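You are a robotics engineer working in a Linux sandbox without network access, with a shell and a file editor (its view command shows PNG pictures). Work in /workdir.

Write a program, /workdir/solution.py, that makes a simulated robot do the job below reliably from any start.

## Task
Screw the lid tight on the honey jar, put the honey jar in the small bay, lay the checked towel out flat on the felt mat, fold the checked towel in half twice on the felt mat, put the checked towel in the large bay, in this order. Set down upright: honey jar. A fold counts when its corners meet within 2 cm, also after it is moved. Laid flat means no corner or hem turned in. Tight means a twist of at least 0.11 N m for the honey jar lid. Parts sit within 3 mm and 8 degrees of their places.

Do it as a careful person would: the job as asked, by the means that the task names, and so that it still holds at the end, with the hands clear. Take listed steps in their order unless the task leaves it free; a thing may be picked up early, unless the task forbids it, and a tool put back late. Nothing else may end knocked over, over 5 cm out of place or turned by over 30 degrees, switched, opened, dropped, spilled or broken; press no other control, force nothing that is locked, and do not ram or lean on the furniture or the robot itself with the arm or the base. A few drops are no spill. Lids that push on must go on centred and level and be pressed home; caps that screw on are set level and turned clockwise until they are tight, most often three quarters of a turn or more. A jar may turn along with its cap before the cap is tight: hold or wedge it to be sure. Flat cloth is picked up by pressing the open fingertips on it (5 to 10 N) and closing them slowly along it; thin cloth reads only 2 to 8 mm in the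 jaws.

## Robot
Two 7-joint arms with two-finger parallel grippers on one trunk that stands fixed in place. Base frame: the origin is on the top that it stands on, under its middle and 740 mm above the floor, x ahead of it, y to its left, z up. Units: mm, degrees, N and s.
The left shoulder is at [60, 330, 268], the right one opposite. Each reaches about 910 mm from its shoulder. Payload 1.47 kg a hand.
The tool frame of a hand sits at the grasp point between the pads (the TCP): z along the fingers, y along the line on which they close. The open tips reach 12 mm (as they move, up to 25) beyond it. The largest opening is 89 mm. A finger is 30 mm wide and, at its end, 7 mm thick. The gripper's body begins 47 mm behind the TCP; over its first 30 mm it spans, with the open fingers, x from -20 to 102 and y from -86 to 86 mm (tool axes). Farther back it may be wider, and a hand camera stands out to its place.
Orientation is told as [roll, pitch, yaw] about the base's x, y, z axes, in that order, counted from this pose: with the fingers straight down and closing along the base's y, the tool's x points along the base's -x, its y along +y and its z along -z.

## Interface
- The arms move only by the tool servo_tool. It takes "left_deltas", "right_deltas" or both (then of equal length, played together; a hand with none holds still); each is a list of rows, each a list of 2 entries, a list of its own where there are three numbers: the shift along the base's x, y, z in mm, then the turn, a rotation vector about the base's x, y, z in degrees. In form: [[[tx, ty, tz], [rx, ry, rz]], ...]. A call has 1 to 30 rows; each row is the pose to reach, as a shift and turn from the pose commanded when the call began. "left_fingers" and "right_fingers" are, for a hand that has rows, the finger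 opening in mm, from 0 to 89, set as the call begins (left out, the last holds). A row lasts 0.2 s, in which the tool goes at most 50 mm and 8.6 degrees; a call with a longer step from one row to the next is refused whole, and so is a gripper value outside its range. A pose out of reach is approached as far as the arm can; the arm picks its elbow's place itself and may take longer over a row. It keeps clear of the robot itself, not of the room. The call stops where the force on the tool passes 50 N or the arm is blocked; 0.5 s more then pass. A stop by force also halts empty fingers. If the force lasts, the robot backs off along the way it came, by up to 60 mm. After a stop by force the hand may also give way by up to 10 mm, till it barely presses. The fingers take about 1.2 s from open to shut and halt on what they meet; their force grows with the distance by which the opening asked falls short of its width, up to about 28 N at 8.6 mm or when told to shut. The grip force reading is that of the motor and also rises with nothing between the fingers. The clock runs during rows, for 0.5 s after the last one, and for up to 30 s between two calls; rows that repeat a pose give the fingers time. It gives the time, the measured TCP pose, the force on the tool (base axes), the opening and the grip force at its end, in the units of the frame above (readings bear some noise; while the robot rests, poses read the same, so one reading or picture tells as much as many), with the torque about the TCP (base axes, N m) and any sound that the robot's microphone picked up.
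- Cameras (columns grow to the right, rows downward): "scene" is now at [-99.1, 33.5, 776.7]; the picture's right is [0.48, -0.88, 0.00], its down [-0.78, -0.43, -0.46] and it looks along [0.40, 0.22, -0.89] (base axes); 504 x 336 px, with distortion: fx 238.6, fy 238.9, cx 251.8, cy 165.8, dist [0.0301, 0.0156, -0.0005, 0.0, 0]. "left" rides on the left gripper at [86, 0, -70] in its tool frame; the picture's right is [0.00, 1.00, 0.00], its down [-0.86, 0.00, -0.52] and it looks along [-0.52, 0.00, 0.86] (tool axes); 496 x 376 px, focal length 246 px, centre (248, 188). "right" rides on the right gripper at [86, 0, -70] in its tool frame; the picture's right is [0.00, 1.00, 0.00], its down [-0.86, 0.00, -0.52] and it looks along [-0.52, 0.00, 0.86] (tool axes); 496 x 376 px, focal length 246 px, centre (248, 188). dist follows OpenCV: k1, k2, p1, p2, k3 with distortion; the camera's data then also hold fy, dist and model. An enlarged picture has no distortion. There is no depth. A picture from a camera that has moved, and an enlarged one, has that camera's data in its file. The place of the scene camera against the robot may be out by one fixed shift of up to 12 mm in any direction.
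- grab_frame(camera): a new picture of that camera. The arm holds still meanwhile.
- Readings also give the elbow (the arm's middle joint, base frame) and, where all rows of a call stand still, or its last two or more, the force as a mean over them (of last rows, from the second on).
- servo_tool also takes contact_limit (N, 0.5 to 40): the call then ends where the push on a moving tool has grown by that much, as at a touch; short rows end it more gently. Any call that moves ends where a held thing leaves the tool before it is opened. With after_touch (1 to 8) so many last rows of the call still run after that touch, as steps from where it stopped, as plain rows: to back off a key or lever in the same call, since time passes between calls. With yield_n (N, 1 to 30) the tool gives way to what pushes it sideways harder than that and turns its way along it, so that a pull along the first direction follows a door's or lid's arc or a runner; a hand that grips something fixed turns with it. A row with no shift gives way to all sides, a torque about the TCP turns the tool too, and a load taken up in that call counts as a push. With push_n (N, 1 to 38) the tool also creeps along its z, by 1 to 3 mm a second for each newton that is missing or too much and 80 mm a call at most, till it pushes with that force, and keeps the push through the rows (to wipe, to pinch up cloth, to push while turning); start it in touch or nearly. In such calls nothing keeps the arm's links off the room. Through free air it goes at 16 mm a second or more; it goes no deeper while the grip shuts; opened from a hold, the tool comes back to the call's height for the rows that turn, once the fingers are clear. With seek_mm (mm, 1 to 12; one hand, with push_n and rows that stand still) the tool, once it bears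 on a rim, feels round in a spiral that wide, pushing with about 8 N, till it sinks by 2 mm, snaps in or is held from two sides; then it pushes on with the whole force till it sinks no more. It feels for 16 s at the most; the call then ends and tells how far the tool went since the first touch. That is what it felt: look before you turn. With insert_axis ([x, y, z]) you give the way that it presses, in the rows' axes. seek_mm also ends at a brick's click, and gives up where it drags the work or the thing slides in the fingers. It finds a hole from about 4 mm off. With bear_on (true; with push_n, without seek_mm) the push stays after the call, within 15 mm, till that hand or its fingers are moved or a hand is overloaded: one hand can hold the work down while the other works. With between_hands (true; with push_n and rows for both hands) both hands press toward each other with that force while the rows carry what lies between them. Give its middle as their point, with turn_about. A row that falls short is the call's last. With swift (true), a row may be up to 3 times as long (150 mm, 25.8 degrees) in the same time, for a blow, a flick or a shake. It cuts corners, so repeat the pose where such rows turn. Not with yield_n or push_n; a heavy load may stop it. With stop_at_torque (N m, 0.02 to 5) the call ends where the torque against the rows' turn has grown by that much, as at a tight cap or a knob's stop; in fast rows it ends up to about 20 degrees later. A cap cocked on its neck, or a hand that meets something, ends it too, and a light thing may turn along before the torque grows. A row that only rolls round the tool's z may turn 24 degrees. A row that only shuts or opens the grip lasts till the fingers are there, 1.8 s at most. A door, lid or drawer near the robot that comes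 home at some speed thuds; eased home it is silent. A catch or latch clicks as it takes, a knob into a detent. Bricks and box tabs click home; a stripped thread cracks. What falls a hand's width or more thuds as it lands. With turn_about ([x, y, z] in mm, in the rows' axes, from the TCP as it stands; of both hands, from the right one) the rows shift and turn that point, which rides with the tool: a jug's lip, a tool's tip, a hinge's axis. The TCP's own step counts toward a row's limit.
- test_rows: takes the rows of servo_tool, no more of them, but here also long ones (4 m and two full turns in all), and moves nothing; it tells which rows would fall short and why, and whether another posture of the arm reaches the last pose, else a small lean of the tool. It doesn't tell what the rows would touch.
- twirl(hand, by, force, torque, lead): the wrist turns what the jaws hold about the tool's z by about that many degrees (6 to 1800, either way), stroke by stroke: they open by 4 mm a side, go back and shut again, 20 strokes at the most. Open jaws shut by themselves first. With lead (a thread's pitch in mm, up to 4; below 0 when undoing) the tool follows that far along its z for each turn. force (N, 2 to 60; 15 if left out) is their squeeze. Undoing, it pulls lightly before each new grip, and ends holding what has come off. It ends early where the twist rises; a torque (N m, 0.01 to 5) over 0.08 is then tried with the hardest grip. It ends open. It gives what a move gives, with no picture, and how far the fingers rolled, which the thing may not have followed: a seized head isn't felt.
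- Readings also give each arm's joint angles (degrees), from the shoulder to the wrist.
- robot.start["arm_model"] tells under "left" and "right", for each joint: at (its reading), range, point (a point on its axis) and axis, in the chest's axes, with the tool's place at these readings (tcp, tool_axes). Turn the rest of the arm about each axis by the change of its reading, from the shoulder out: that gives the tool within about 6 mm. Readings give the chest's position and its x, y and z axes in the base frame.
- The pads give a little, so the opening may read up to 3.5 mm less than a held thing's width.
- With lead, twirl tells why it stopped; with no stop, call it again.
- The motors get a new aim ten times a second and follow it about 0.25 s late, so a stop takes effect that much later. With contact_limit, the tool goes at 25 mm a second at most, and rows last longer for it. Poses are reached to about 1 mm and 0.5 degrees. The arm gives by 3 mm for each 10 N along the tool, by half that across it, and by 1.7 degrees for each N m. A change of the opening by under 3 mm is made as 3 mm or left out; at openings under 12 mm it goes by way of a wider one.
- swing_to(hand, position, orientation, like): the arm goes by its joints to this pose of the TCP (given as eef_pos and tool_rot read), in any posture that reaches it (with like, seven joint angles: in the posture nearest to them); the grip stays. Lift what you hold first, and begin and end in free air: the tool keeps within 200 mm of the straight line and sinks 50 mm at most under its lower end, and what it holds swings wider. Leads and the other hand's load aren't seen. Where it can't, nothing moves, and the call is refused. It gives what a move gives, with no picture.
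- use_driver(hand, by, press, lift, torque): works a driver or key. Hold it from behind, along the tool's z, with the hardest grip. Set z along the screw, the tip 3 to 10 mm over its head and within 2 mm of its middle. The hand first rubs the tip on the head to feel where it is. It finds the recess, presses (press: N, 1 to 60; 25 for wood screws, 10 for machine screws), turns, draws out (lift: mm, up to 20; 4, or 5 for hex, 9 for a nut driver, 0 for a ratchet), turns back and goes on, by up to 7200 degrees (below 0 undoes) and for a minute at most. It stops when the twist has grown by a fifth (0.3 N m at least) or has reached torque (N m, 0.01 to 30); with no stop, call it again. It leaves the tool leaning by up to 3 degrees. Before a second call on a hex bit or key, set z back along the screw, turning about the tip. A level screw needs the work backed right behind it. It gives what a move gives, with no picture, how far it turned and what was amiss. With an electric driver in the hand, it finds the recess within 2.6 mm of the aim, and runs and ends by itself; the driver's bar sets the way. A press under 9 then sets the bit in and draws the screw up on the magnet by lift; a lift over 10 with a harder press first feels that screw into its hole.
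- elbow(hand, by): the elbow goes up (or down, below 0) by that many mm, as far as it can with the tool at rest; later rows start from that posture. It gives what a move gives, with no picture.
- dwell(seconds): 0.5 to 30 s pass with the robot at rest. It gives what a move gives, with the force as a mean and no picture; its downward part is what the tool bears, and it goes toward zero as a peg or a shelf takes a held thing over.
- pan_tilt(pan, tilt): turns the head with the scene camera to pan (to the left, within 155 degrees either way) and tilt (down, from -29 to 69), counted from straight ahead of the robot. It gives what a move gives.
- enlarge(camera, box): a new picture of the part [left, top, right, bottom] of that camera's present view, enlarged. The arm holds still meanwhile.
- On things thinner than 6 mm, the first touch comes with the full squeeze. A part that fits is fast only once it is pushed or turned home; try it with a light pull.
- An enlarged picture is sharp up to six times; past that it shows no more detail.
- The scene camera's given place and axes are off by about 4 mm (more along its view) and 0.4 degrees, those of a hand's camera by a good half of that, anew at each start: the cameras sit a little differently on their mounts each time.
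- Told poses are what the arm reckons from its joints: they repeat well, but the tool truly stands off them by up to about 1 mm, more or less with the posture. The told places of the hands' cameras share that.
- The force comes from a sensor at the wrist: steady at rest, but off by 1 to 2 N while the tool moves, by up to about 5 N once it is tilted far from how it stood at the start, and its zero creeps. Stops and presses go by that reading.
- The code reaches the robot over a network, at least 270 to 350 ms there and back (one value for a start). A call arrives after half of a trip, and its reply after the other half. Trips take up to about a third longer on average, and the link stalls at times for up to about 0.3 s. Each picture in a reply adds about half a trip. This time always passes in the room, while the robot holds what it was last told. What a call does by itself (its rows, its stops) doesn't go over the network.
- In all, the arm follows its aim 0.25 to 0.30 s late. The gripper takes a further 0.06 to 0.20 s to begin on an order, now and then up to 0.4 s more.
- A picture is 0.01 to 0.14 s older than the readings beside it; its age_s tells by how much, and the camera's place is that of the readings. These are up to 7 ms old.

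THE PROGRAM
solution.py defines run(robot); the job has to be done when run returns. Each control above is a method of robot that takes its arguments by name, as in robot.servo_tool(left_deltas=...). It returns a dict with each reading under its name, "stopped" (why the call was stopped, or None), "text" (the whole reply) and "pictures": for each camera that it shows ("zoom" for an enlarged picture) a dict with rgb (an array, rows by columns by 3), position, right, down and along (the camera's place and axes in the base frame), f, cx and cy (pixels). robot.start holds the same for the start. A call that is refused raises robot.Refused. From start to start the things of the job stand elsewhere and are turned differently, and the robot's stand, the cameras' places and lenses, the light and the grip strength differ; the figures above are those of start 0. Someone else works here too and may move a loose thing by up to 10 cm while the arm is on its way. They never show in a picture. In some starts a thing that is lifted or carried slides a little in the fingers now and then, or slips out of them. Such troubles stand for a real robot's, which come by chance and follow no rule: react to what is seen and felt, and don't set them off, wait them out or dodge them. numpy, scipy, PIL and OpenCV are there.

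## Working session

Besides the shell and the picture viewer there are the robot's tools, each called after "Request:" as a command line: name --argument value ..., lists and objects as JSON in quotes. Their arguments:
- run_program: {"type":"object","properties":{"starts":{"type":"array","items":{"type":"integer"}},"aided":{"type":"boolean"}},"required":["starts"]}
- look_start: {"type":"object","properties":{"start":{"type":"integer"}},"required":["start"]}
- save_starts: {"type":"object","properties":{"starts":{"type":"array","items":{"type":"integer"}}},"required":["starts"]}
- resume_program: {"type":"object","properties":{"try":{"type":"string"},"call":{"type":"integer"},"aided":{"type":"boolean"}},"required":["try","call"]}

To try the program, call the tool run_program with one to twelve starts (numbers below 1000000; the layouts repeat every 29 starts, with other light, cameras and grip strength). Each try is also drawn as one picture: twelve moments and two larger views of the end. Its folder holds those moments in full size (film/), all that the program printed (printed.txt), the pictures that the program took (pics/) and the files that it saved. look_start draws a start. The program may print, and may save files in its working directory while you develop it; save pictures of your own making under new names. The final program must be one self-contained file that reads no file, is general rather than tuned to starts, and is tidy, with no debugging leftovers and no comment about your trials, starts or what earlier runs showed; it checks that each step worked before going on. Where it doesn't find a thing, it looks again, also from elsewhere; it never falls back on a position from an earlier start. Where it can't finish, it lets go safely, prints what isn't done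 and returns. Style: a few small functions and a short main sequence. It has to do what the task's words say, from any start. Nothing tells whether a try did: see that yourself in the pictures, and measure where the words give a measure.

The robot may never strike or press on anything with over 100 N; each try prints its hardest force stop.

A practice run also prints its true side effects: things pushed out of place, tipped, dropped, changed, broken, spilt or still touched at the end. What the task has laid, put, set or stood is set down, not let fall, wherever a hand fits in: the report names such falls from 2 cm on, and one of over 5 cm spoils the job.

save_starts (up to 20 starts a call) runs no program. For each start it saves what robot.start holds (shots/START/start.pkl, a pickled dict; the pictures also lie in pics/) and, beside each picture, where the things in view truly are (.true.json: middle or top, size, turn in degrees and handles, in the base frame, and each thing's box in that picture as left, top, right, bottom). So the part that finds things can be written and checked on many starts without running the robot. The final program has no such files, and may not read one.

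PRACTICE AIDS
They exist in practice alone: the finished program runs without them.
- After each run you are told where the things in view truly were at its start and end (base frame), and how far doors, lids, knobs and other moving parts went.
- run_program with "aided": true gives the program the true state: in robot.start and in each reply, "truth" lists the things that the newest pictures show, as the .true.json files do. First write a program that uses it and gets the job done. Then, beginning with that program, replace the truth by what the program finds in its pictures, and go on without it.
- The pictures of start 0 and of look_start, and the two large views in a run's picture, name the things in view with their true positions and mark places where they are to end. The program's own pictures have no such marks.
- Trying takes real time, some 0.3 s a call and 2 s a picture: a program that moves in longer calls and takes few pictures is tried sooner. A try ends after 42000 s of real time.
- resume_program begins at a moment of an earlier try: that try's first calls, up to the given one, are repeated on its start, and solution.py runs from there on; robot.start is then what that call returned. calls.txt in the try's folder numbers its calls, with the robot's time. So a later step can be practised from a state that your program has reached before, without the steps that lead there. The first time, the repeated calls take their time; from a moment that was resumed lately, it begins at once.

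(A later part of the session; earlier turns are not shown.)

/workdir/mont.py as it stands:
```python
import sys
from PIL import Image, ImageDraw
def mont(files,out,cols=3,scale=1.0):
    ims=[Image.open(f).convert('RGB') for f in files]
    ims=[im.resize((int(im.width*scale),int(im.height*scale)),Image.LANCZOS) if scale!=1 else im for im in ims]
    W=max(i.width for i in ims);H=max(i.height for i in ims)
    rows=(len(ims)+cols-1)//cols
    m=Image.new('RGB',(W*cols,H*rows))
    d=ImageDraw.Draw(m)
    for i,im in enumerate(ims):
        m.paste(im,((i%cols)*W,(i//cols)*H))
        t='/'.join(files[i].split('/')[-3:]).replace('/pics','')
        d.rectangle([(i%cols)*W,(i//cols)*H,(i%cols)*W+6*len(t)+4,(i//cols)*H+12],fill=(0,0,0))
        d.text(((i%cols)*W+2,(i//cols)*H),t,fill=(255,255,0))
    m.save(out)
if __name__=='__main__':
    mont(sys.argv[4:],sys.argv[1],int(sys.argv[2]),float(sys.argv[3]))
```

Request:
run_program --starts '[0,1,2,3,4,5,6,7,8,9,16,22]' --aided true

```text
start 0: the program ran to its end; ended at 60 s after 32 calls; force stops 0; side effects: gift jar is still touched; picture: runs/015_start0/film.png
truly, at the start (base frame, mm): honey jar middle [308.0, -256.0, 31.0], turned 144.0 degrees; honey jar lid middle [220.0, -149.0, 6.0], turned -164.0 degrees; small bay top [427.0, 635.0, 6.0], turned 90.0 degrees; checked towel middle [311.0, 246.0, 26.0], its own corners [[180.0, 213.0, 10.0], [265.0, 282.0, 4.0], [422.0, 248.0, 7.0], [371.0, 202.0, 22.0]], 28% lying open; felt mat top [265.0, 210.0, 3.0], turned 90.0 degrees; gift tray middle [275.0, 635.0, 20.0], turned -90.0 degrees
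truly, at the end (base frame, mm): honey jar middle [311.0, -254.0, 31.0], turned 144.0 degrees; honey jar lid middle [280.0, -338.0, 6.0], turned 113.0 degrees; small bay top [427.0, 635.0, 6.0], turned 90.0 degrees; checked towel middle [311.0, 246.0, 26.0], its own corners [[180.0, 213.0, 10.0], [265.0, 282.0, 4.0], [422.0, 248.0, 7.0], [371.0, 202.0, 22.0]], 28% lying open; felt mat top [265.0, 210.0, 3.0], turned 90.0 degrees; large bay top [230.0, 635.0, 6.0], turned 90.0 degrees; gift tray middle [275.0, 635.0, 20.0], turned -90.0 degrees
{'steep': 0, 'fold_turn': 0, 'fold_z': 12, 'flat_z': 2, 'ridge': 1, 'lean': 0, 'about': 90}
TROUBLE the lid is not in the right hand ['close_jar', 'run_lid_down', 'grasp', 'check_holds']

start 1: the program ran to its end; ended at 115 s after 60 calls; force stops 0; side effects: gift jar was dropped, not set down; picture: runs/015_start1/film.png
truly, at the start (base frame, mm): honey jar middle [455.0, -221.0, 31.0], turned 24.0 degrees; honey jar lid middle [311.0, -265.0, 6.0], turned -162.0 degrees; small bay top [427.0, 535.0, 6.0], turned 90.0 degrees; checked towel middle [233.0, 183.0, 25.0], its own corners [[122.0, 91.0, 6.0], [175.0, 202.0, 4.0], [320.0, 235.0, 4.0], [378.0, 124.0, 4.0]], 28% lying open; felt mat top [265.0, 110.0, 3.0], turned 90.0 degrees; gift tray middle [275.0, 535.0, 20.0], turned -90.0 degrees
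truly, at the end (base frame, mm): honey jar middle [412.0, -205.0, 25.0], turned -90.0 degrees; honey jar lid middle [439.0, -205.0, 25.0], turned -90.0 degrees; checked towel middle [233.0, 183.0, 25.0], its own corners [[122.0, 91.0, 6.0], [175.0, 202.0, 4.0], [320.0, 235.0, 4.0], [378.0, 124.0, 4.0]], 28% lying open; felt mat top [265.0, 110.0, 3.0], turned 90.0 degrees
{'steep': 1, 'fold_turn': 85, 'fold_z': 12, 'flat_z': 2, 'ridge': 1, 'lean': 0, 'about': 90}
solution.py:10: UserWarning: Gimbal lock detected. Setting third angle to zero since it is not possible to uniquely determine all angles.
  jar=M.close_jar(rig,mat)
TROUBLE stopped in row 4 (left hand): the held thing left the tool; the commanded pose is now the measured one ['stow_jar', 'go', 'move']

start 2: the program ran to its end; ended at 27 s after 14 calls; force stops 0; side effects: none; picture: runs/015_start2/film.png
truly, at the start (base frame, mm): honey jar middle [203.0, -225.0, 31.0], turned -80.0 degrees; honey jar lid middle [373.0, -234.0, 6.0], turned 128.0 degrees; small bay top [427.0, 535.0, 6.0], turned 90.0 degrees; checked towel middle [244.0, 157.0, 24.0], its own corners [[109.0, 134.0, 12.0], [196.0, 207.0, 4.0], [356.0, 174.0, 4.0], [263.0, 82.0, 14.0]], 27% lying open; felt mat top [265.0, 110.0, 3.0], turned 90.0 degrees; gift tray middle [275.0, 535.0, 20.0], turned -90.0 degrees
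truly, at the end (base frame, mm): honey jar middle [203.0, -225.0, 31.0], turned -80.0 degrees; honey jar lid middle [373.0, -234.0, 6.0], turned 128.0 degrees; small bay top [427.0, 535.0, 6.0], turned 90.0 degrees; checked towel middle [244.0, 157.0, 24.0], its own corners [[109.0, 134.0, 12.0], [196.0, 207.0, 4.0], [356.0, 174.0, 4.0], [263.0, 82.0, 14.0]], 27% lying open; felt mat top [265.0, 110.0, 3.0], turned 90.0 degrees; large bay top [230.0, 535.0, 6.0], turned 90.0 degrees; gift tray middle [275.0, 535.0, 20.0], turned -90.0 degrees
{'steep': 0, 'fold_turn': 45, 'fold_z': 25, 'flat_z': 2, 'ridge': 1, 'lean': 50, 'about': 90}
TROUBLE the jar with its lid was not found ['close_jar', 'put_lid_on', 'search_table', 'search']

start 3: the program ran to its end; ended at 306 s after 159 calls; force stops 0; side effects: gift towel is still touched; picture: runs/015_start3/film.png
truly, at the start (base frame, mm): honey jar middle [442.0, -174.0, 31.0], turned -157.0 degrees; honey jar lid middle [188.0, -174.0, 6.0], turned -61.0 degrees; small bay top [477.0, 585.0, 6.0], turned 90.0 degrees; checked towel middle [339.0, 221.0, 26.0], its own corners [[237.0, 115.0, 5.0], [281.0, 251.0, 4.0], [437.0, 284.0, 4.0], [399.0, 149.0, 22.0]], 25% lying open; felt mat top [315.0, 160.0, 3.0], turned 90.0 degrees; large bay top [280.0, 585.0, 6.0], turned 90.0 degrees; gift tray middle [325.0, 585.0, 20.0], turned -90.0 degrees
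truly, at the end (base frame, mm): checked towel middle [516.0, -146.0, 25.0], its own corners [[404.0, -52.0, 6.0], [619.0, -232.0, 43.0], [612.0, -236.0, -53.0], [354.0, -56.0, 4.0]], 23% lying open; felt mat top [315.0, 160.0, 3.0], turned 90.0 degrees
{'steep': 1, 'fold_turn': 0, 'fold_z': 25, 'flat_z': 2, 'ridge': 1, 'lean': 50, 'about': 90}
solution.py:10: UserWarning: Gimbal lock detected. Setting third angle to zero since it is not possible to uniquely determine all angles.
  jar=M.close_jar(rig,mat)
span 462.3001080079144
TROUBLE the towel is not in the left hand ['spread', 'hold_long_edge', 'carry_edge', 'carry', 'check_pinch']

start 4: the program ran to its end; ended at 27 s after 14 calls; force stops 0; side effects: none; picture: runs/015_start4/film.png
truly, at the start (base frame, mm): honey jar middle [177.0, -198.0, 31.0], turned 28.0 degrees; honey jar lid middle [354.0, -243.0, 6.0], turned 29.0 degrees; small bay top [477.0, 585.0, 6.0], turned 90.0 degrees; checked towel middle [368.0, 128.0, 25.0], its own corners [[231.0, 103.0, 11.0], [325.0, 172.0, 4.0], [457.0, 140.0, 4.0], [394.0, 41.0, 4.0]], 25% lying open; felt mat top [315.0, 160.0, 3.0], turned 90.0 degrees; large bay top [280.0, 585.0, 6.0], turned 90.0 degrees; gift tray middle [325.0, 585.0, 20.0], turned -90.0 degrees
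truly, at the end (base frame, mm): honey jar middle [177.0, -198.0, 31.0], turned 28.0 degrees; honey jar lid middle [354.0, -243.0, 6.0], turned 29.0 degrees; small bay top [477.0, 585.0, 6.0], turned 90.0 degrees; checked towel middle [368.0, 128.0, 25.0], its own corners [[231.0, 103.0, 11.0], [325.0, 172.0, 4.0], [457.0, 140.0, 4.0], [394.0, 41.0, 4.0]], 25% lying open; felt mat top [315.0, 160.0, 3.0], turned 90.0 degrees; large bay top [280.0, 585.0, 6.0], turned 90.0 degrees; gift tray middle [325.0, 585.0, 20.0], turned -90.0 degrees
{'steep': 0, 'fold_turn': 85, 'fold_z': 12, 'flat_z': 2, 'ridge': 0, 'lean': 0, 'about': 180}
TROUBLE the jar with its lid was not found ['close_jar', 'put_lid_on', 'search_table', 'search']

start 5: the program ran to its end; ended at 230 s after 122 calls; force stops 0; side effects: gift towel is still touched; picture: runs/015_start5/film.png
truly, at the start (base frame, mm): honey jar middle [412.0, -234.0, 31.0], turned -64.0 degrees; honey jar lid middle [390.0, -146.0, 6.0], turned -106.0 degrees; small bay top [477.0, 585.0, 6.0], turned 90.0 degrees; checked towel middle [347.0, 233.0, 24.0], its own corners [[257.0, 125.0, 4.0], [292.0, 246.0, 4.0], [417.0, 311.0, 22.0], [489.0, 189.0, 4.0]], 27% lying open; felt mat top [315.0, 160.0, 3.0], turned 90.0 degrees; large bay top [280.0, 585.0, 6.0], turned 90.0 degrees; gift tray middle [325.0, 585.0, 20.0], turned -90.0 degrees
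truly, at the end (base frame, mm): checked towel middle [353.0, 228.0, 26.0], its own corners [[333.0, 120.0, 4.0], [369.0, 65.0, 4.0], [274.0, 95.0, 4.0], [279.0, 311.0, 4.0]], 29% lying open; felt mat top [315.0, 160.0, 3.0], turned 90.0 degrees; large bay top [280.0, 585.0, 6.0], turned 90.0 degrees; gift tray middle [325.0, 585.0, 20.0], turned -90.0 degrees
{'steep': 1, 'fold_turn': 45, 'fold_z': 12, 'flat_z': 2, 'ridge': 0, 'lean': 0, 'about': 180}
solution.py:10: UserWarning: Gimbal lock detected. Setting third angle to zero since it is not possible to uniquely determine all angles.
  jar=M.close_jar(rig,mat)
TROUBLE no corner of the towel was found ['spread', 'hold_diagonal', 'trail_and_change_hands', 'pinch_tip', 'locate_tip']

start 6: the program ran to its end; ended at 302 s after 150 calls; force stops 0; side effects: none; picture: runs/015_start6/film.png
truly, at the start (base frame, mm): honey jar middle [435.0, -250.0, 31.0], turned 1.0 degrees; honey jar lid middle [167.0, -214.0, 6.0], turned 3.0 degrees; small bay top [477.0, 585.0, 6.0], turned 90.0 degrees; checked towel middle [317.0, 205.0, 25.0], its own corners [[242.0, 91.0, 4.0], [272.0, 225.0, 4.0], [409.0, 278.0, 4.0], [403.0, 172.0, 4.0]], 22% lying open; felt mat top [315.0, 160.0, 3.0], turned 90.0 degrees; large bay top [280.0, 585.0, 6.0], turned 90.0 degrees; gift tray middle [325.0, 585.0, 20.0], turned -90.0 degrees
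truly, at the end (base frame, mm): honey jar middle [478.0, 586.0, 37.0], turned 28.0 degrees; honey jar lid middle [478.0, 586.0, 64.0], turned 131.0 degrees; small bay top [477.0, 585.0, 6.0], turned 90.0 degrees; checked towel middle [507.0, -33.0, 3.0], its own corners [[612.0, 196.0, -39.0], [573.0, -200.0, -62.0], [321.0, -238.0, 1.0], [528.0, -18.0, 1.0]], 50% lying open; felt mat top [315.0, 160.0, 3.0], turned 90.0 degrees; large bay top [280.0, 585.0, 6.0], turned 90.0 degrees
{'steep': 0, 'fold_turn': 0, 'fold_z': 25, 'flat_z': 8, 'ridge': 1, 'lean': 0, 'about': 90}
solution.py:10: UserWarning: Gimbal lock detected. Setting third angle to zero since it is not possible to uniquely determine all angles.
  jar=M.close_jar(rig,mat)
span 505.15799298587274
span 391.48125025378215
TROUBLE no corner of the towel was found ['spread', 'lay_inward', 'pinch_tip', 'locate_tip']

start 7: the program ran to its end; ended at 42 s after 23 calls; force stops 0; side effects: none; picture: runs/015_start7/film.png
truly, at the start (base frame, mm): honey jar middle [369.0, -211.0, 31.0], turned -61.0 degrees; honey jar lid middle [178.0, -250.0, 6.0], turned 34.0 degrees; small bay top [427.0, 535.0, 6.0], turned 90.0 degrees; checked towel middle [274.0, 190.0, 26.0], its own corners [[141.0, 126.0, 8.0], [233.0, 227.0, 4.0], [380.0, 228.0, 4.0], [352.0, 51.0, 4.0]], 26% lying open; felt mat top [265.0, 110.0, 3.0], turned 90.0 degrees; gift tray middle [275.0, 535.0, 20.0], turned -90.0 degrees
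truly, at the end (base frame, mm): honey jar middle [369.0, -211.0, 31.0], turned -61.0 degrees; honey jar lid middle [178.0, -250.0, 6.0], turned 34.0 degrees; small bay top [427.0, 535.0, 6.0], turned 90.0 degrees; checked towel middle [274.0, 190.0, 26.0], its own corners [[141.0, 126.0, 8.0], [233.0, 227.0, 4.0], [380.0, 228.0, 4.0], [352.0, 51.0, 4.0]], 26% lying open; felt mat top [265.0, 110.0, 3.0], turned 90.0 degrees; large bay top [230.0, 535.0, 6.0], turned 90.0 degrees; gift tray middle [275.0, 535.0, 20.0], turned -90.0 degrees; candle middle [-155.0, -390.0, 50.0], turned 70.0 degrees
{'steep': 1, 'fold_turn': 85, 'fold_z': 25, 'flat_z': 8, 'ridge': 1, 'lean': 0, 'about': 90}
TROUBLE the jar was not where it had been ['close_jar', 'put_lid_on', 'aim_lid']

start 8: the program ran to its end; ended at 195 s after 103 calls; force stops 0; side effects: gift towel is still touched; picture: runs/015_start8/film.png
truly, at the start (base frame, mm): honey jar middle [231.0, -226.0, 31.0], turned 116.0 degrees; honey jar lid middle [335.0, -233.0, 6.0], turned 162.0 degrees; small bay top [427.0, 535.0, 6.0], turned 90.0 degrees; checked towel middle [236.0, 138.0, 24.0], its own corners [[106.0, 90.0, 8.0], [193.0, 174.0, 4.0], [348.0, 160.0, 12.0], [348.0, 46.0, 4.0]], 26% lying open; felt mat top [265.0, 110.0, 3.0], turned 90.0 degrees; gift tray middle [275.0, 535.0, 20.0], turned -90.0 degrees
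truly, at the end (base frame, mm): honey jar middle [426.0, 532.0, 37.0], turned 146.0 degrees; honey jar lid middle [426.0, 532.0, 64.0], turned -69.0 degrees; small bay top [427.0, 535.0, 6.0], turned 90.0 degrees; checked towel middle [294.0, 270.0, 32.0], its own corners [[320.0, 326.0, 90.0], [309.0, 247.0, 5.0], [275.0, 49.0, 7.0], [355.0, 214.0, 4.0]], 25% lying open; felt mat top [265.0, 110.0, 3.0], turned 90.0 degrees; large bay top [230.0, 535.0, 6.0], turned 90.0 degrees; gift tray middle [275.0, 535.0, 20.0], turned -90.0 degrees
{'steep': 0, 'fold_turn': 45, 'fold_z': 12, 'flat_z': 8, 'ridge': 1, 'lean': 50, 'about': 90}
solution.py:10: UserWarning: Gimbal lock detected. Setting third angle to zero since it is not possible to uniquely determine all angles.
  jar=M.close_jar(rig,mat)
TROUBLE no corner of the towel was found ['spread', 'hold_diagonal', 'trail_and_change_hands', 'pinch_tip', 'locate_tip']

start 9: the program ran to its end; ended at 28 s after 14 calls; force stops 0; side effects: none; picture: runs/015_start9/film.png
truly, at the start (base frame, mm): honey jar middle [185.0, -224.0, 31.0], turned 149.0 degrees; honey jar lid middle [430.0, -226.0, 6.0], turned -54.0 degrees; small bay top [477.0, 585.0, 6.0], turned 90.0 degrees; checked towel middle [293.0, 192.0, 25.0], its own corners [[167.0, 142.0, 12.0], [238.0, 237.0, 4.0], [385.0, 206.0, 4.0], [381.0, 105.0, 4.0]], 25% lying open; felt mat top [315.0, 160.0, 3.0], turned 90.0 degrees; large bay top [280.0, 585.0, 6.0], turned 90.0 degrees; gift tray middle [325.0, 585.0, 20.0], turned -90.0 degrees
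truly, at the end (base frame, mm): honey jar middle [185.0, -224.0, 31.0], turned 149.0 degrees; honey jar lid middle [430.0, -226.0, 6.0], turned -54.0 degrees; small bay top [477.0, 585.0, 6.0], turned 90.0 degrees; checked towel middle [293.0, 192.0, 25.0], its own corners [[167.0, 142.0, 12.0], [238.0, 237.0, 4.0], [385.0, 206.0, 4.0], [381.0, 105.0, 4.0]], 25% lying open; felt mat top [315.0, 160.0, 3.0], turned 90.0 degrees; large bay top [280.0, 585.0, 6.0], turned 90.0 degrees; gift tray middle [325.0, 585.0, 20.0], turned -90.0 degrees
{'steep': 1, 'fold_turn': 0, 'fold_z': 12, 'flat_z': 8, 'ridge': 1, 'lean': 50, 'about': 90}
TROUBLE the jar with its lid was not found ['close_jar', 'put_lid_on', 'search_table', 'search']

start 16: the program ran to its end; ended at 342 s after 167 calls; force stops 0; side effects: gift towel is still touched; picture: runs/015_start16/film.png
truly, at the start (base frame, mm): honey jar middle [323.0, -274.0, 31.0], turned -44.0 degrees; honey jar lid middle [96.0, -224.0, 6.0], turned -103.0 degrees; small bay top [377.0, 535.0, 6.0], turned 90.0 degrees; checked towel middle [185.0, 184.0, 26.0], its own corners [[104.0, 80.0, 5.0], [138.0, 209.0, 4.0], [267.0, 272.0, 4.0], [229.0, 126.0, 26.0]], 21% lying open; felt mat top [215.0, 110.0, 3.0], turned 90.0 degrees; gift tray middle [225.0, 535.0, 20.0], turned -90.0 degrees
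truly, at the end (base frame, mm): honey jar middle [379.0, 530.0, 37.0], turned -52.0 degrees; honey jar lid middle [379.0, 530.0, 64.0], turned -7.0 degrees; small bay top [377.0, 535.0, 6.0], turned 90.0 degrees; checked towel middle [414.0, 24.0, -14.0], its own corners [[485.0, 202.0, -160.0], [482.0, -88.0, -66.0], [283.0, -142.0, 26.0], [319.0, 261.0, 4.0]], 55% lying open; felt mat top [215.0, 110.0, 3.0], turned 90.0 degrees; large bay top [180.0, 535.0, 6.0], turned 90.0 degrees; gift tray middle [225.0, 535.0, 20.0], turned -90.0 degrees
{'steep': 0, 'fold_turn': 85, 'fold_z': 12, 'flat_z': 2, 'ridge': 0, 'lean': 0, 'about': 180}
solution.py:10: UserWarning: Gimbal lock detected. Setting third angle to zero since it is not possible to uniquely determine all angles.
  jar=M.close_jar(rig,mat)
span 503.9027510800327
span 391.1597115480103
TROUBLE stopped in row 11 (left hand): the held thing left the tool; the commanded pose is now the measured one ['spread', 'lay_inward', 'carry_edge', 'carry', 'move']

start 22: the program ran to its end; ended at 398 s after 199 calls; force stops 0; side effects: none; picture: runs/015_start22/film.png
truly, at the start (base frame, mm): honey jar middle [299.0, -147.0, 31.0], turned -149.0 degrees; honey jar lid middle [187.0, -107.0, 6.0], turned 35.0 degrees; small bay top [477.0, 685.0, 6.0], turned 90.0 degrees; checked towel middle [308.0, 206.0, 26.0], its own corners [[177.0, 171.0, 6.0], [269.0, 247.0, 4.0], [426.0, 249.0, 6.0], [408.0, 105.0, 4.0]], 25% lying open; large bay top [280.0, 685.0, 6.0], turned 90.0 degrees; gift tray middle [325.0, 685.0, 20.0], turned -90.0 degrees
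truly, at the end (base frame, mm): honey jar middle [478.0, 684.0, 37.0], turned -128.0 degrees; honey jar lid middle [478.0, 684.0, 64.0], turned 155.0 degrees; small bay top [477.0, 685.0, 6.0], turned 90.0 degrees; checked towel middle [359.0, 242.0, 6.0], its own corners [[473.0, 486.0, 8.0], [529.0, 34.0, 3.0], [211.0, 8.0, 15.0], [232.0, 437.0, 4.0]], 84% lying open; felt mat top [315.0, 260.0, 3.0], turned 90.0 degrees; large bay top [280.0, 685.0, 6.0], turned 90.0 degrees
{'steep': 0, 'fold_turn': 85, 'fold_z': 25, 'flat_z': 8, 'ridge': 0, 'lean': 0, 'about': 180}
solution.py:10: UserWarning: Gimbal lock detected. Setting third angle to zero since it is not possible to uniquely determine all angles.
  jar=M.close_jar(rig,mat)
span 505.1882553457648
span 385.64893122834536
flat [349.3 247.4] [339.1 462. ] 0.8245319972071697
TROUBLE the towel does not lie flat ['spread']
```

```bash
cd /workdir && f(){ grep -v "checked towel\|bay\|felt mat\|gift tray" runs/015_start$1/log.txt | sed -E 's/ el\[.*\]//' | cut -c1-150; }; echo == 0; f 0 | sed -n '/#19 /,/#29 /p'; echo == 1; f 1 | tail -22
```

```text
== 0
#19 t=35.5 r=127 servo_tool set_down<put_lid_on right_fingers=70
      r [ 310.3 -256.8   87.5] [   0    0 -132] F[ 0.  -0.2 -0.1] T[0.02, 0.0, -0.01] w=70.0/0.1 j7=-21
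      * honey jar [311, -257, 31] yaw=143 tilt=0
      * honey jar lid [280, -338, 6] yaw=113 tilt=180
#20 t=36.8 r=131 servo_tool withdraw<set_down 
      r [ 310.2 -256.7  140.2] [   0    0 -132] F[-0.2 -0.1 -0.6] T[0.0, -0.04, -0.01] w=70.0/0.1 j7=-21
#21 t=40.3 r=141 swing_to travel<look 
      r [ 309.5 -256.8  139.9] [-2  4 -9] F[ 0.4 -0.4 -0.3] T[0.05, 0.06, -0.01] w=70.0/0.0 j7=-144
#22 t=42.0 r=146 servo_tool travel<look right_fingers=89
      r [ 309.4 -256.8  139.8] [-2  4 -9] F[ 0.2 -0.4 -0.3] T[0.05, 0.05, -0.01] w=88.7/0.0 j7=-144
#23 t=42.0 r=148 grab_frame look<locate camera=right
#24 t=46.7 r=160 swing_to travel<look 
      r [ 420.  -230.5  330. ] [   0    0 -170] F[ 0.2  0.1 -0.2] T[-0.01, 0.04, -0.01] w=88.7/0.0 j7=5
#25 t=46.7 r=162 grab_frame look<search camera=right
#26 t=51.5 r=174 swing_to travel<look 
      r [ 324.4 -255.9  139.9] [ 0  0 -9] F[ 0.3  0.  -0.1] T[0.0, 0.05, -0.01] w=88.7/0.1 j7=-143
#27 t=51.5 r=176 grab_frame look<locate camera=right
#28 t=53.4 r=180 servo_tool travel<look right_fingers=89
      r [ 297.7 -252.9  140.5] [-3  5 -7] F[ 0.4 -0.3 -0.1] T[0.04, 0.07, -0.01] w=88.7/0.2 j7=-144
#29 t=53.4 r=182 grab_frame look<locate camera=right
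== 1
      l [394.6 537.3 400.5] [  0   0 180] F[-0.2 -0.1 -0.2] T[0.02, -0.03, 0.01] w=80.5/0.1 j7=-31
#53 t=101.2 r=371 servo_tool travel<look left_fingers=89
      l [394.9 537.  400.2] [  0   0 180] F[-0.3 -0.2 -0.2] T[0.03, -0.04, 0.01] w=88.9/0.0 j7=-31
#54 t=101.2 r=373 grab_frame look<search camera=left
#55 t=105.5 r=382 swing_to travel<look 
      l [ 350.6 -207.4  140.1] [  0   0 118] F[ 0.  -0.1 -0.1] T[0.01, 0.01, 0.01] w=88.9/0.1 j7=0
#56 t=105.5 r=384 grab_frame look<locate camera=left
#57 t=108.6 r=391 servo_tool grasp<stow_jar left_fingers=72
      l [ 352.5 -210.3  100.2] [  0   0 118] F[-0.2  0.1 -0.1] T[-0.02, -0.02, 0.0] w=72.1/0.1 j7=0
#58 t=111.5 r=400 servo_tool lower<grasp contact_limit=6
      l [ 354.2 -209.3   47.9] [  0   0 118] F[-0.3 -0.1  0. ] T[0.01, -0.03, 0.02] w=72.1/0.1 j7=0
#59 t=113.7 r=408 servo_tool grasp<stow_jar left_fingers=0
      l [ 354.1 -209.8   48.7] [  0   0 118] F[-1.4  0.3  0.5] T[-0.04, -0.03, 0.02] w=51.1/27.4 j7=0
      * honey jar [352, -208, 31] yaw=-7 tilt=0
      * honey jar lid [352, -208, 58] yaw=-93 tilt=0
#60 t=115.3 r=415 servo_tool stow_jar<run 
      l [ 353.6 -209.7  165.2] [  0   0 118] F[-0.3  0.3 -0.1] T[-0.03, -0.03, 0.01] w=37.4/1.4 j7=0
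      ! heard: thud
      ! stopped in row 4 (left hand): the held thing left the tool; the commanded pose is now the measured one
      * honey jar [412, -205, 25] yaw=-90 tilt=90
      * honey jar lid [439, -205, 25] yaw=-90 tilt=90
>>> TROUBLE stopped in row 4 (left hand): the held thing left the tool; the commanded pose is now the measured one ['stow_jar', 'go', 'move']
```

```bash
cd /workdir && python3 mont.py tmp/m.png 4 0.75 $(ls runs/015_start0/my/*right.png | tail -4) $(ls runs/015_start2/my/*right.png) $(ls runs/015_start7/my/*right.png | tail -3) $(ls runs/015_start1/my/*left.png | tail -1)
```

```text
(no output)
```

View /workdir/tmp/m.png

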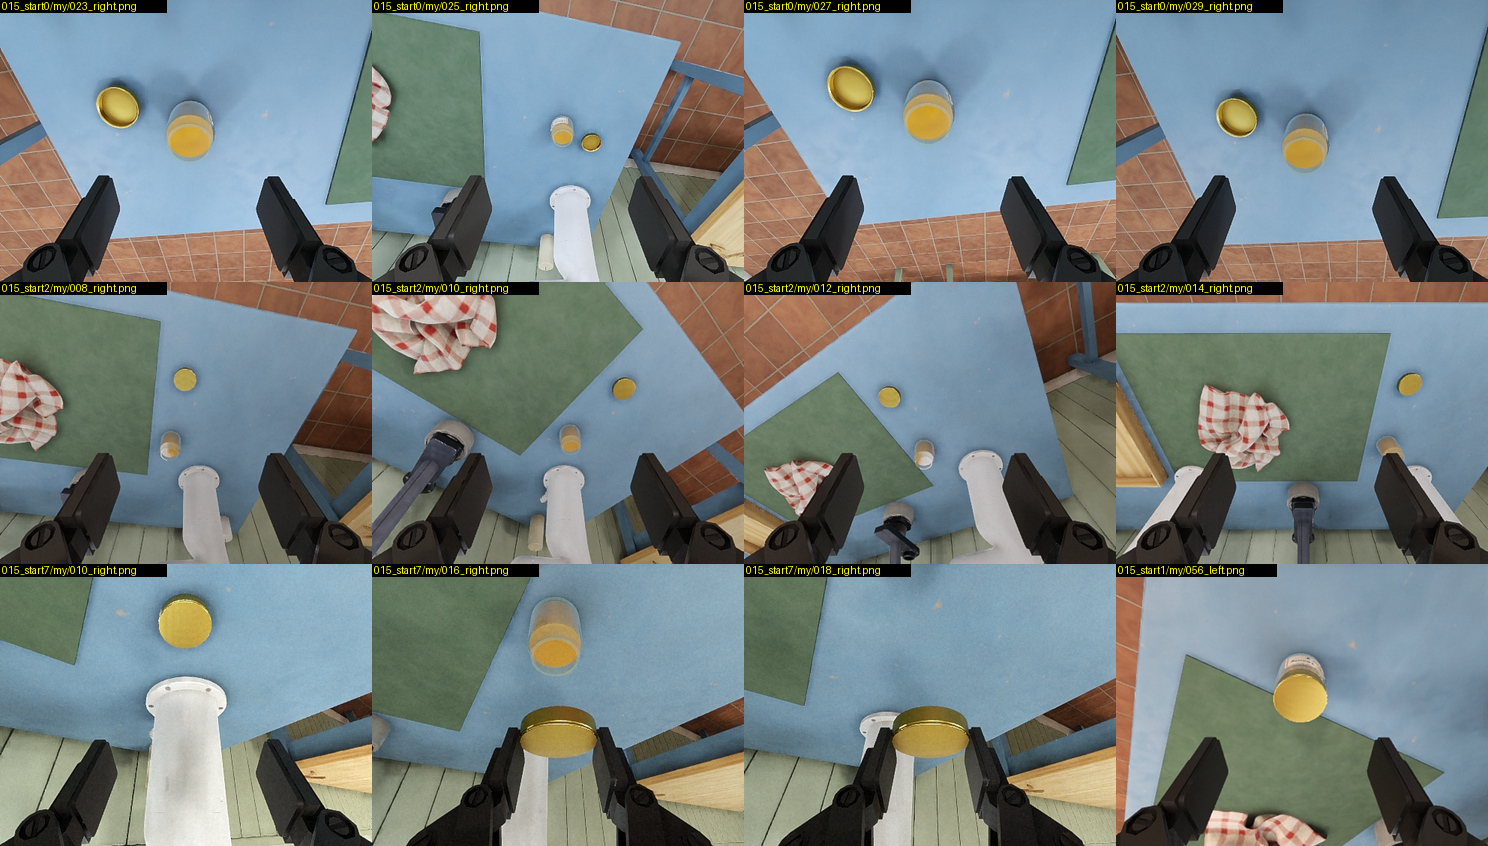

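```bash
cd /workdir && f(){ grep -v "checked towel\|bay\|felt mat\|gift tray" runs/015_start$1/log.txt | sed -E 's/ el\[.*\]//' | cut -c1-150; }; f 0 | sed -n '/#13 /,/#19 /p'; for s in 1 3 5 6 8 16 22; do echo == $s; f $s | grep -B4 -A3 "lower<set_down" | grep -A7 -m1 "set_down<put_lid_on" | grep -v "^#" | cut -c1-70 | tr -s ' ' | tr '\n' ';'; echo; f $s | grep -c stop_at_torque;  done; python3 mont.py tmp/m.png 4 0.75 $(ls runs/015_start22/my/*.png | tail -16)
```

```text
#13 t=27.2 r=91 servo_tool grasp<put_lid_on right_fingers=0
      r [ 221.5 -150.    26.1] [   0    0 -132] F[ 0.2 -0.5  0.1] T[0.07, 0.03, 0.0] w=48.4/27.4 j7=0
      * honey jar lid [221, -150, 6] yaw=-163 tilt=0
#14 t=28.7 r=98 servo_tool put_lid_on<close_jar 
      r [ 241.2 -127.7  126.1] [   0    0 -132] F[-0.2  0.  -0.5] T[0.0, -0.03, -0.01] w=48.4/26.9 j7=0
      * honey jar lid [241, -128, 106] yaw=-163 tilt=0
#15 t=30.4 r=105 servo_tool aim_lid<put_lid_on 
      r [ 308.3 -259.3  155.8] [   0    0 -132] F[-0.1 -0.5 -0.6] T[0.06, -0.02, -0.01] w=48.4/27.1 j7=-21
      * honey jar lid [308, -259, 136] yaw=-163 tilt=0
#16 t=30.4 r=107 grab_frame aim_lid<put_lid_on camera=right
#17 t=32.4 r=115 servo_tool set_down<put_lid_on 
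      r [ 309.7 -256.2   97. ] [   0    0 -132] F[-0.2 -0.4 -0.6] T[0.06, -0.03, -0.01] w=48.4/26.6 j7=-21
      * honey jar lid [310, -256, 77] yaw=-163 tilt=0
#18 t=34.0 r=122 servo_tool lower<set_down contact_limit=2.5
      r [ 310.  -256.8   87.3] [   0    0 -132] F[-0.1 -0.1 -0.1] T[0.03, 0.03, -0.01] w=48.4/27.4 j7=-21
      * honey jar lid [310, -257, 67] yaw=-164 tilt=1
#19 t=35.5 r=127 servo_tool set_down<put_lid_on right_fingers=70
== 1
 r [ 457.5 -221.7 97.4] [ 0 0 -166] F[-0.1 0.1 -0.1] T[-0; * honey jar lid [457, -222, 77] yaw=-162 tilt=0; r [ 457.1 -220.3 85.7] [ 0 0 -166] F[ 0. 0.1 -0.2] T[-0; * honey jar lid [456, -220, 66] yaw=-162 tilt=6;--;
4
== 3
 r [ 444.6 -177.4 98.3] [ 0 -9 -129] F[ 0.5 -0.2 0.1] T[0.; * honey jar lid [445, -177, 77] yaw=-61 tilt=0; r [ 444.8 -177.1 89.2] [ 0 -9 -129] F[ 0.2 -0.1 0.1] T[0.; * honey jar lid [445, -177, 68] yaw=-61 tilt=1;--;
22
== 5
 r [ 349.1 -302.3 97.6] [ 0 0 -150] F[ 0.2 0.2 -0.3] T[-0; * honey jar lid [351, -301, 77] yaw=-106 tilt=0; r [ 348.6 -302.5 85. ] [ 0 0 -150] F[ 0.3 0.2 -2.5] T[-0; * honey jar [350, -301, 35] yaw=-64 tilt=1; * honey jar lid [351, -301, 65] yaw=-107 tilt=1;--;
4
== 6
 r [ 437.9 -249.7 100.3] [ 0 -18 -134] F[-0.4 0. -0.3] T[-0; * honey jar lid [437, -251, 77] yaw=3 tilt=0; r [ 436.7 -250.1 89.5] [ 0 -18 -134] F[-0.2 -0.2 -0.5] T[0.; * honey jar [435, -251, 31] yaw=1 tilt=0; * honey jar lid [436, -252, 66] yaw=3 tilt=0;--;
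3
== 8
 r [ 384.3 -355.4 96.7] [ 0 0 -160] F[-0.1 0.1 0. ] T[-0; * honey jar lid [384, -356, 76] yaw=162 tilt=0; r [ 383.2 -354.5 81.3] [ 0 0 -160] F[0.2 0.4 0.6] T[-0.01; * honey jar [383, -355, 31] yaw=116 tilt=0; * honey jar lid [383, -355, 61] yaw=162 tilt=0;--;
4
== 16
 r [ 325.3 -273.8 100.1] [ 0 -29 -109] F[-0.1 0. 0. ] T[0.; * honey jar lid [325, -276, 76] yaw=-103 tilt=1; r [ 325.4 -273. 89.4] [ 1 -28 -109] F[-0.1 0.2 -0.1] T[-0; * honey jar lid [325, -275, 66] yaw=-103 tilt=1;--;
5
== 22
 r [ 350.9 -131. 97.7] [ 0 0 -120] F[ 0. -0.1 0. ] T[0.; * honey jar lid [350, -133, 78] yaw=35 tilt=0; r [ 350.8 -129.8 86.2] [ 0 0 -120] F[ 0. 0.1 -0.1] T[-0; * honey jar lid [350, -132, 67] yaw=35 tilt=1;--;
5
```

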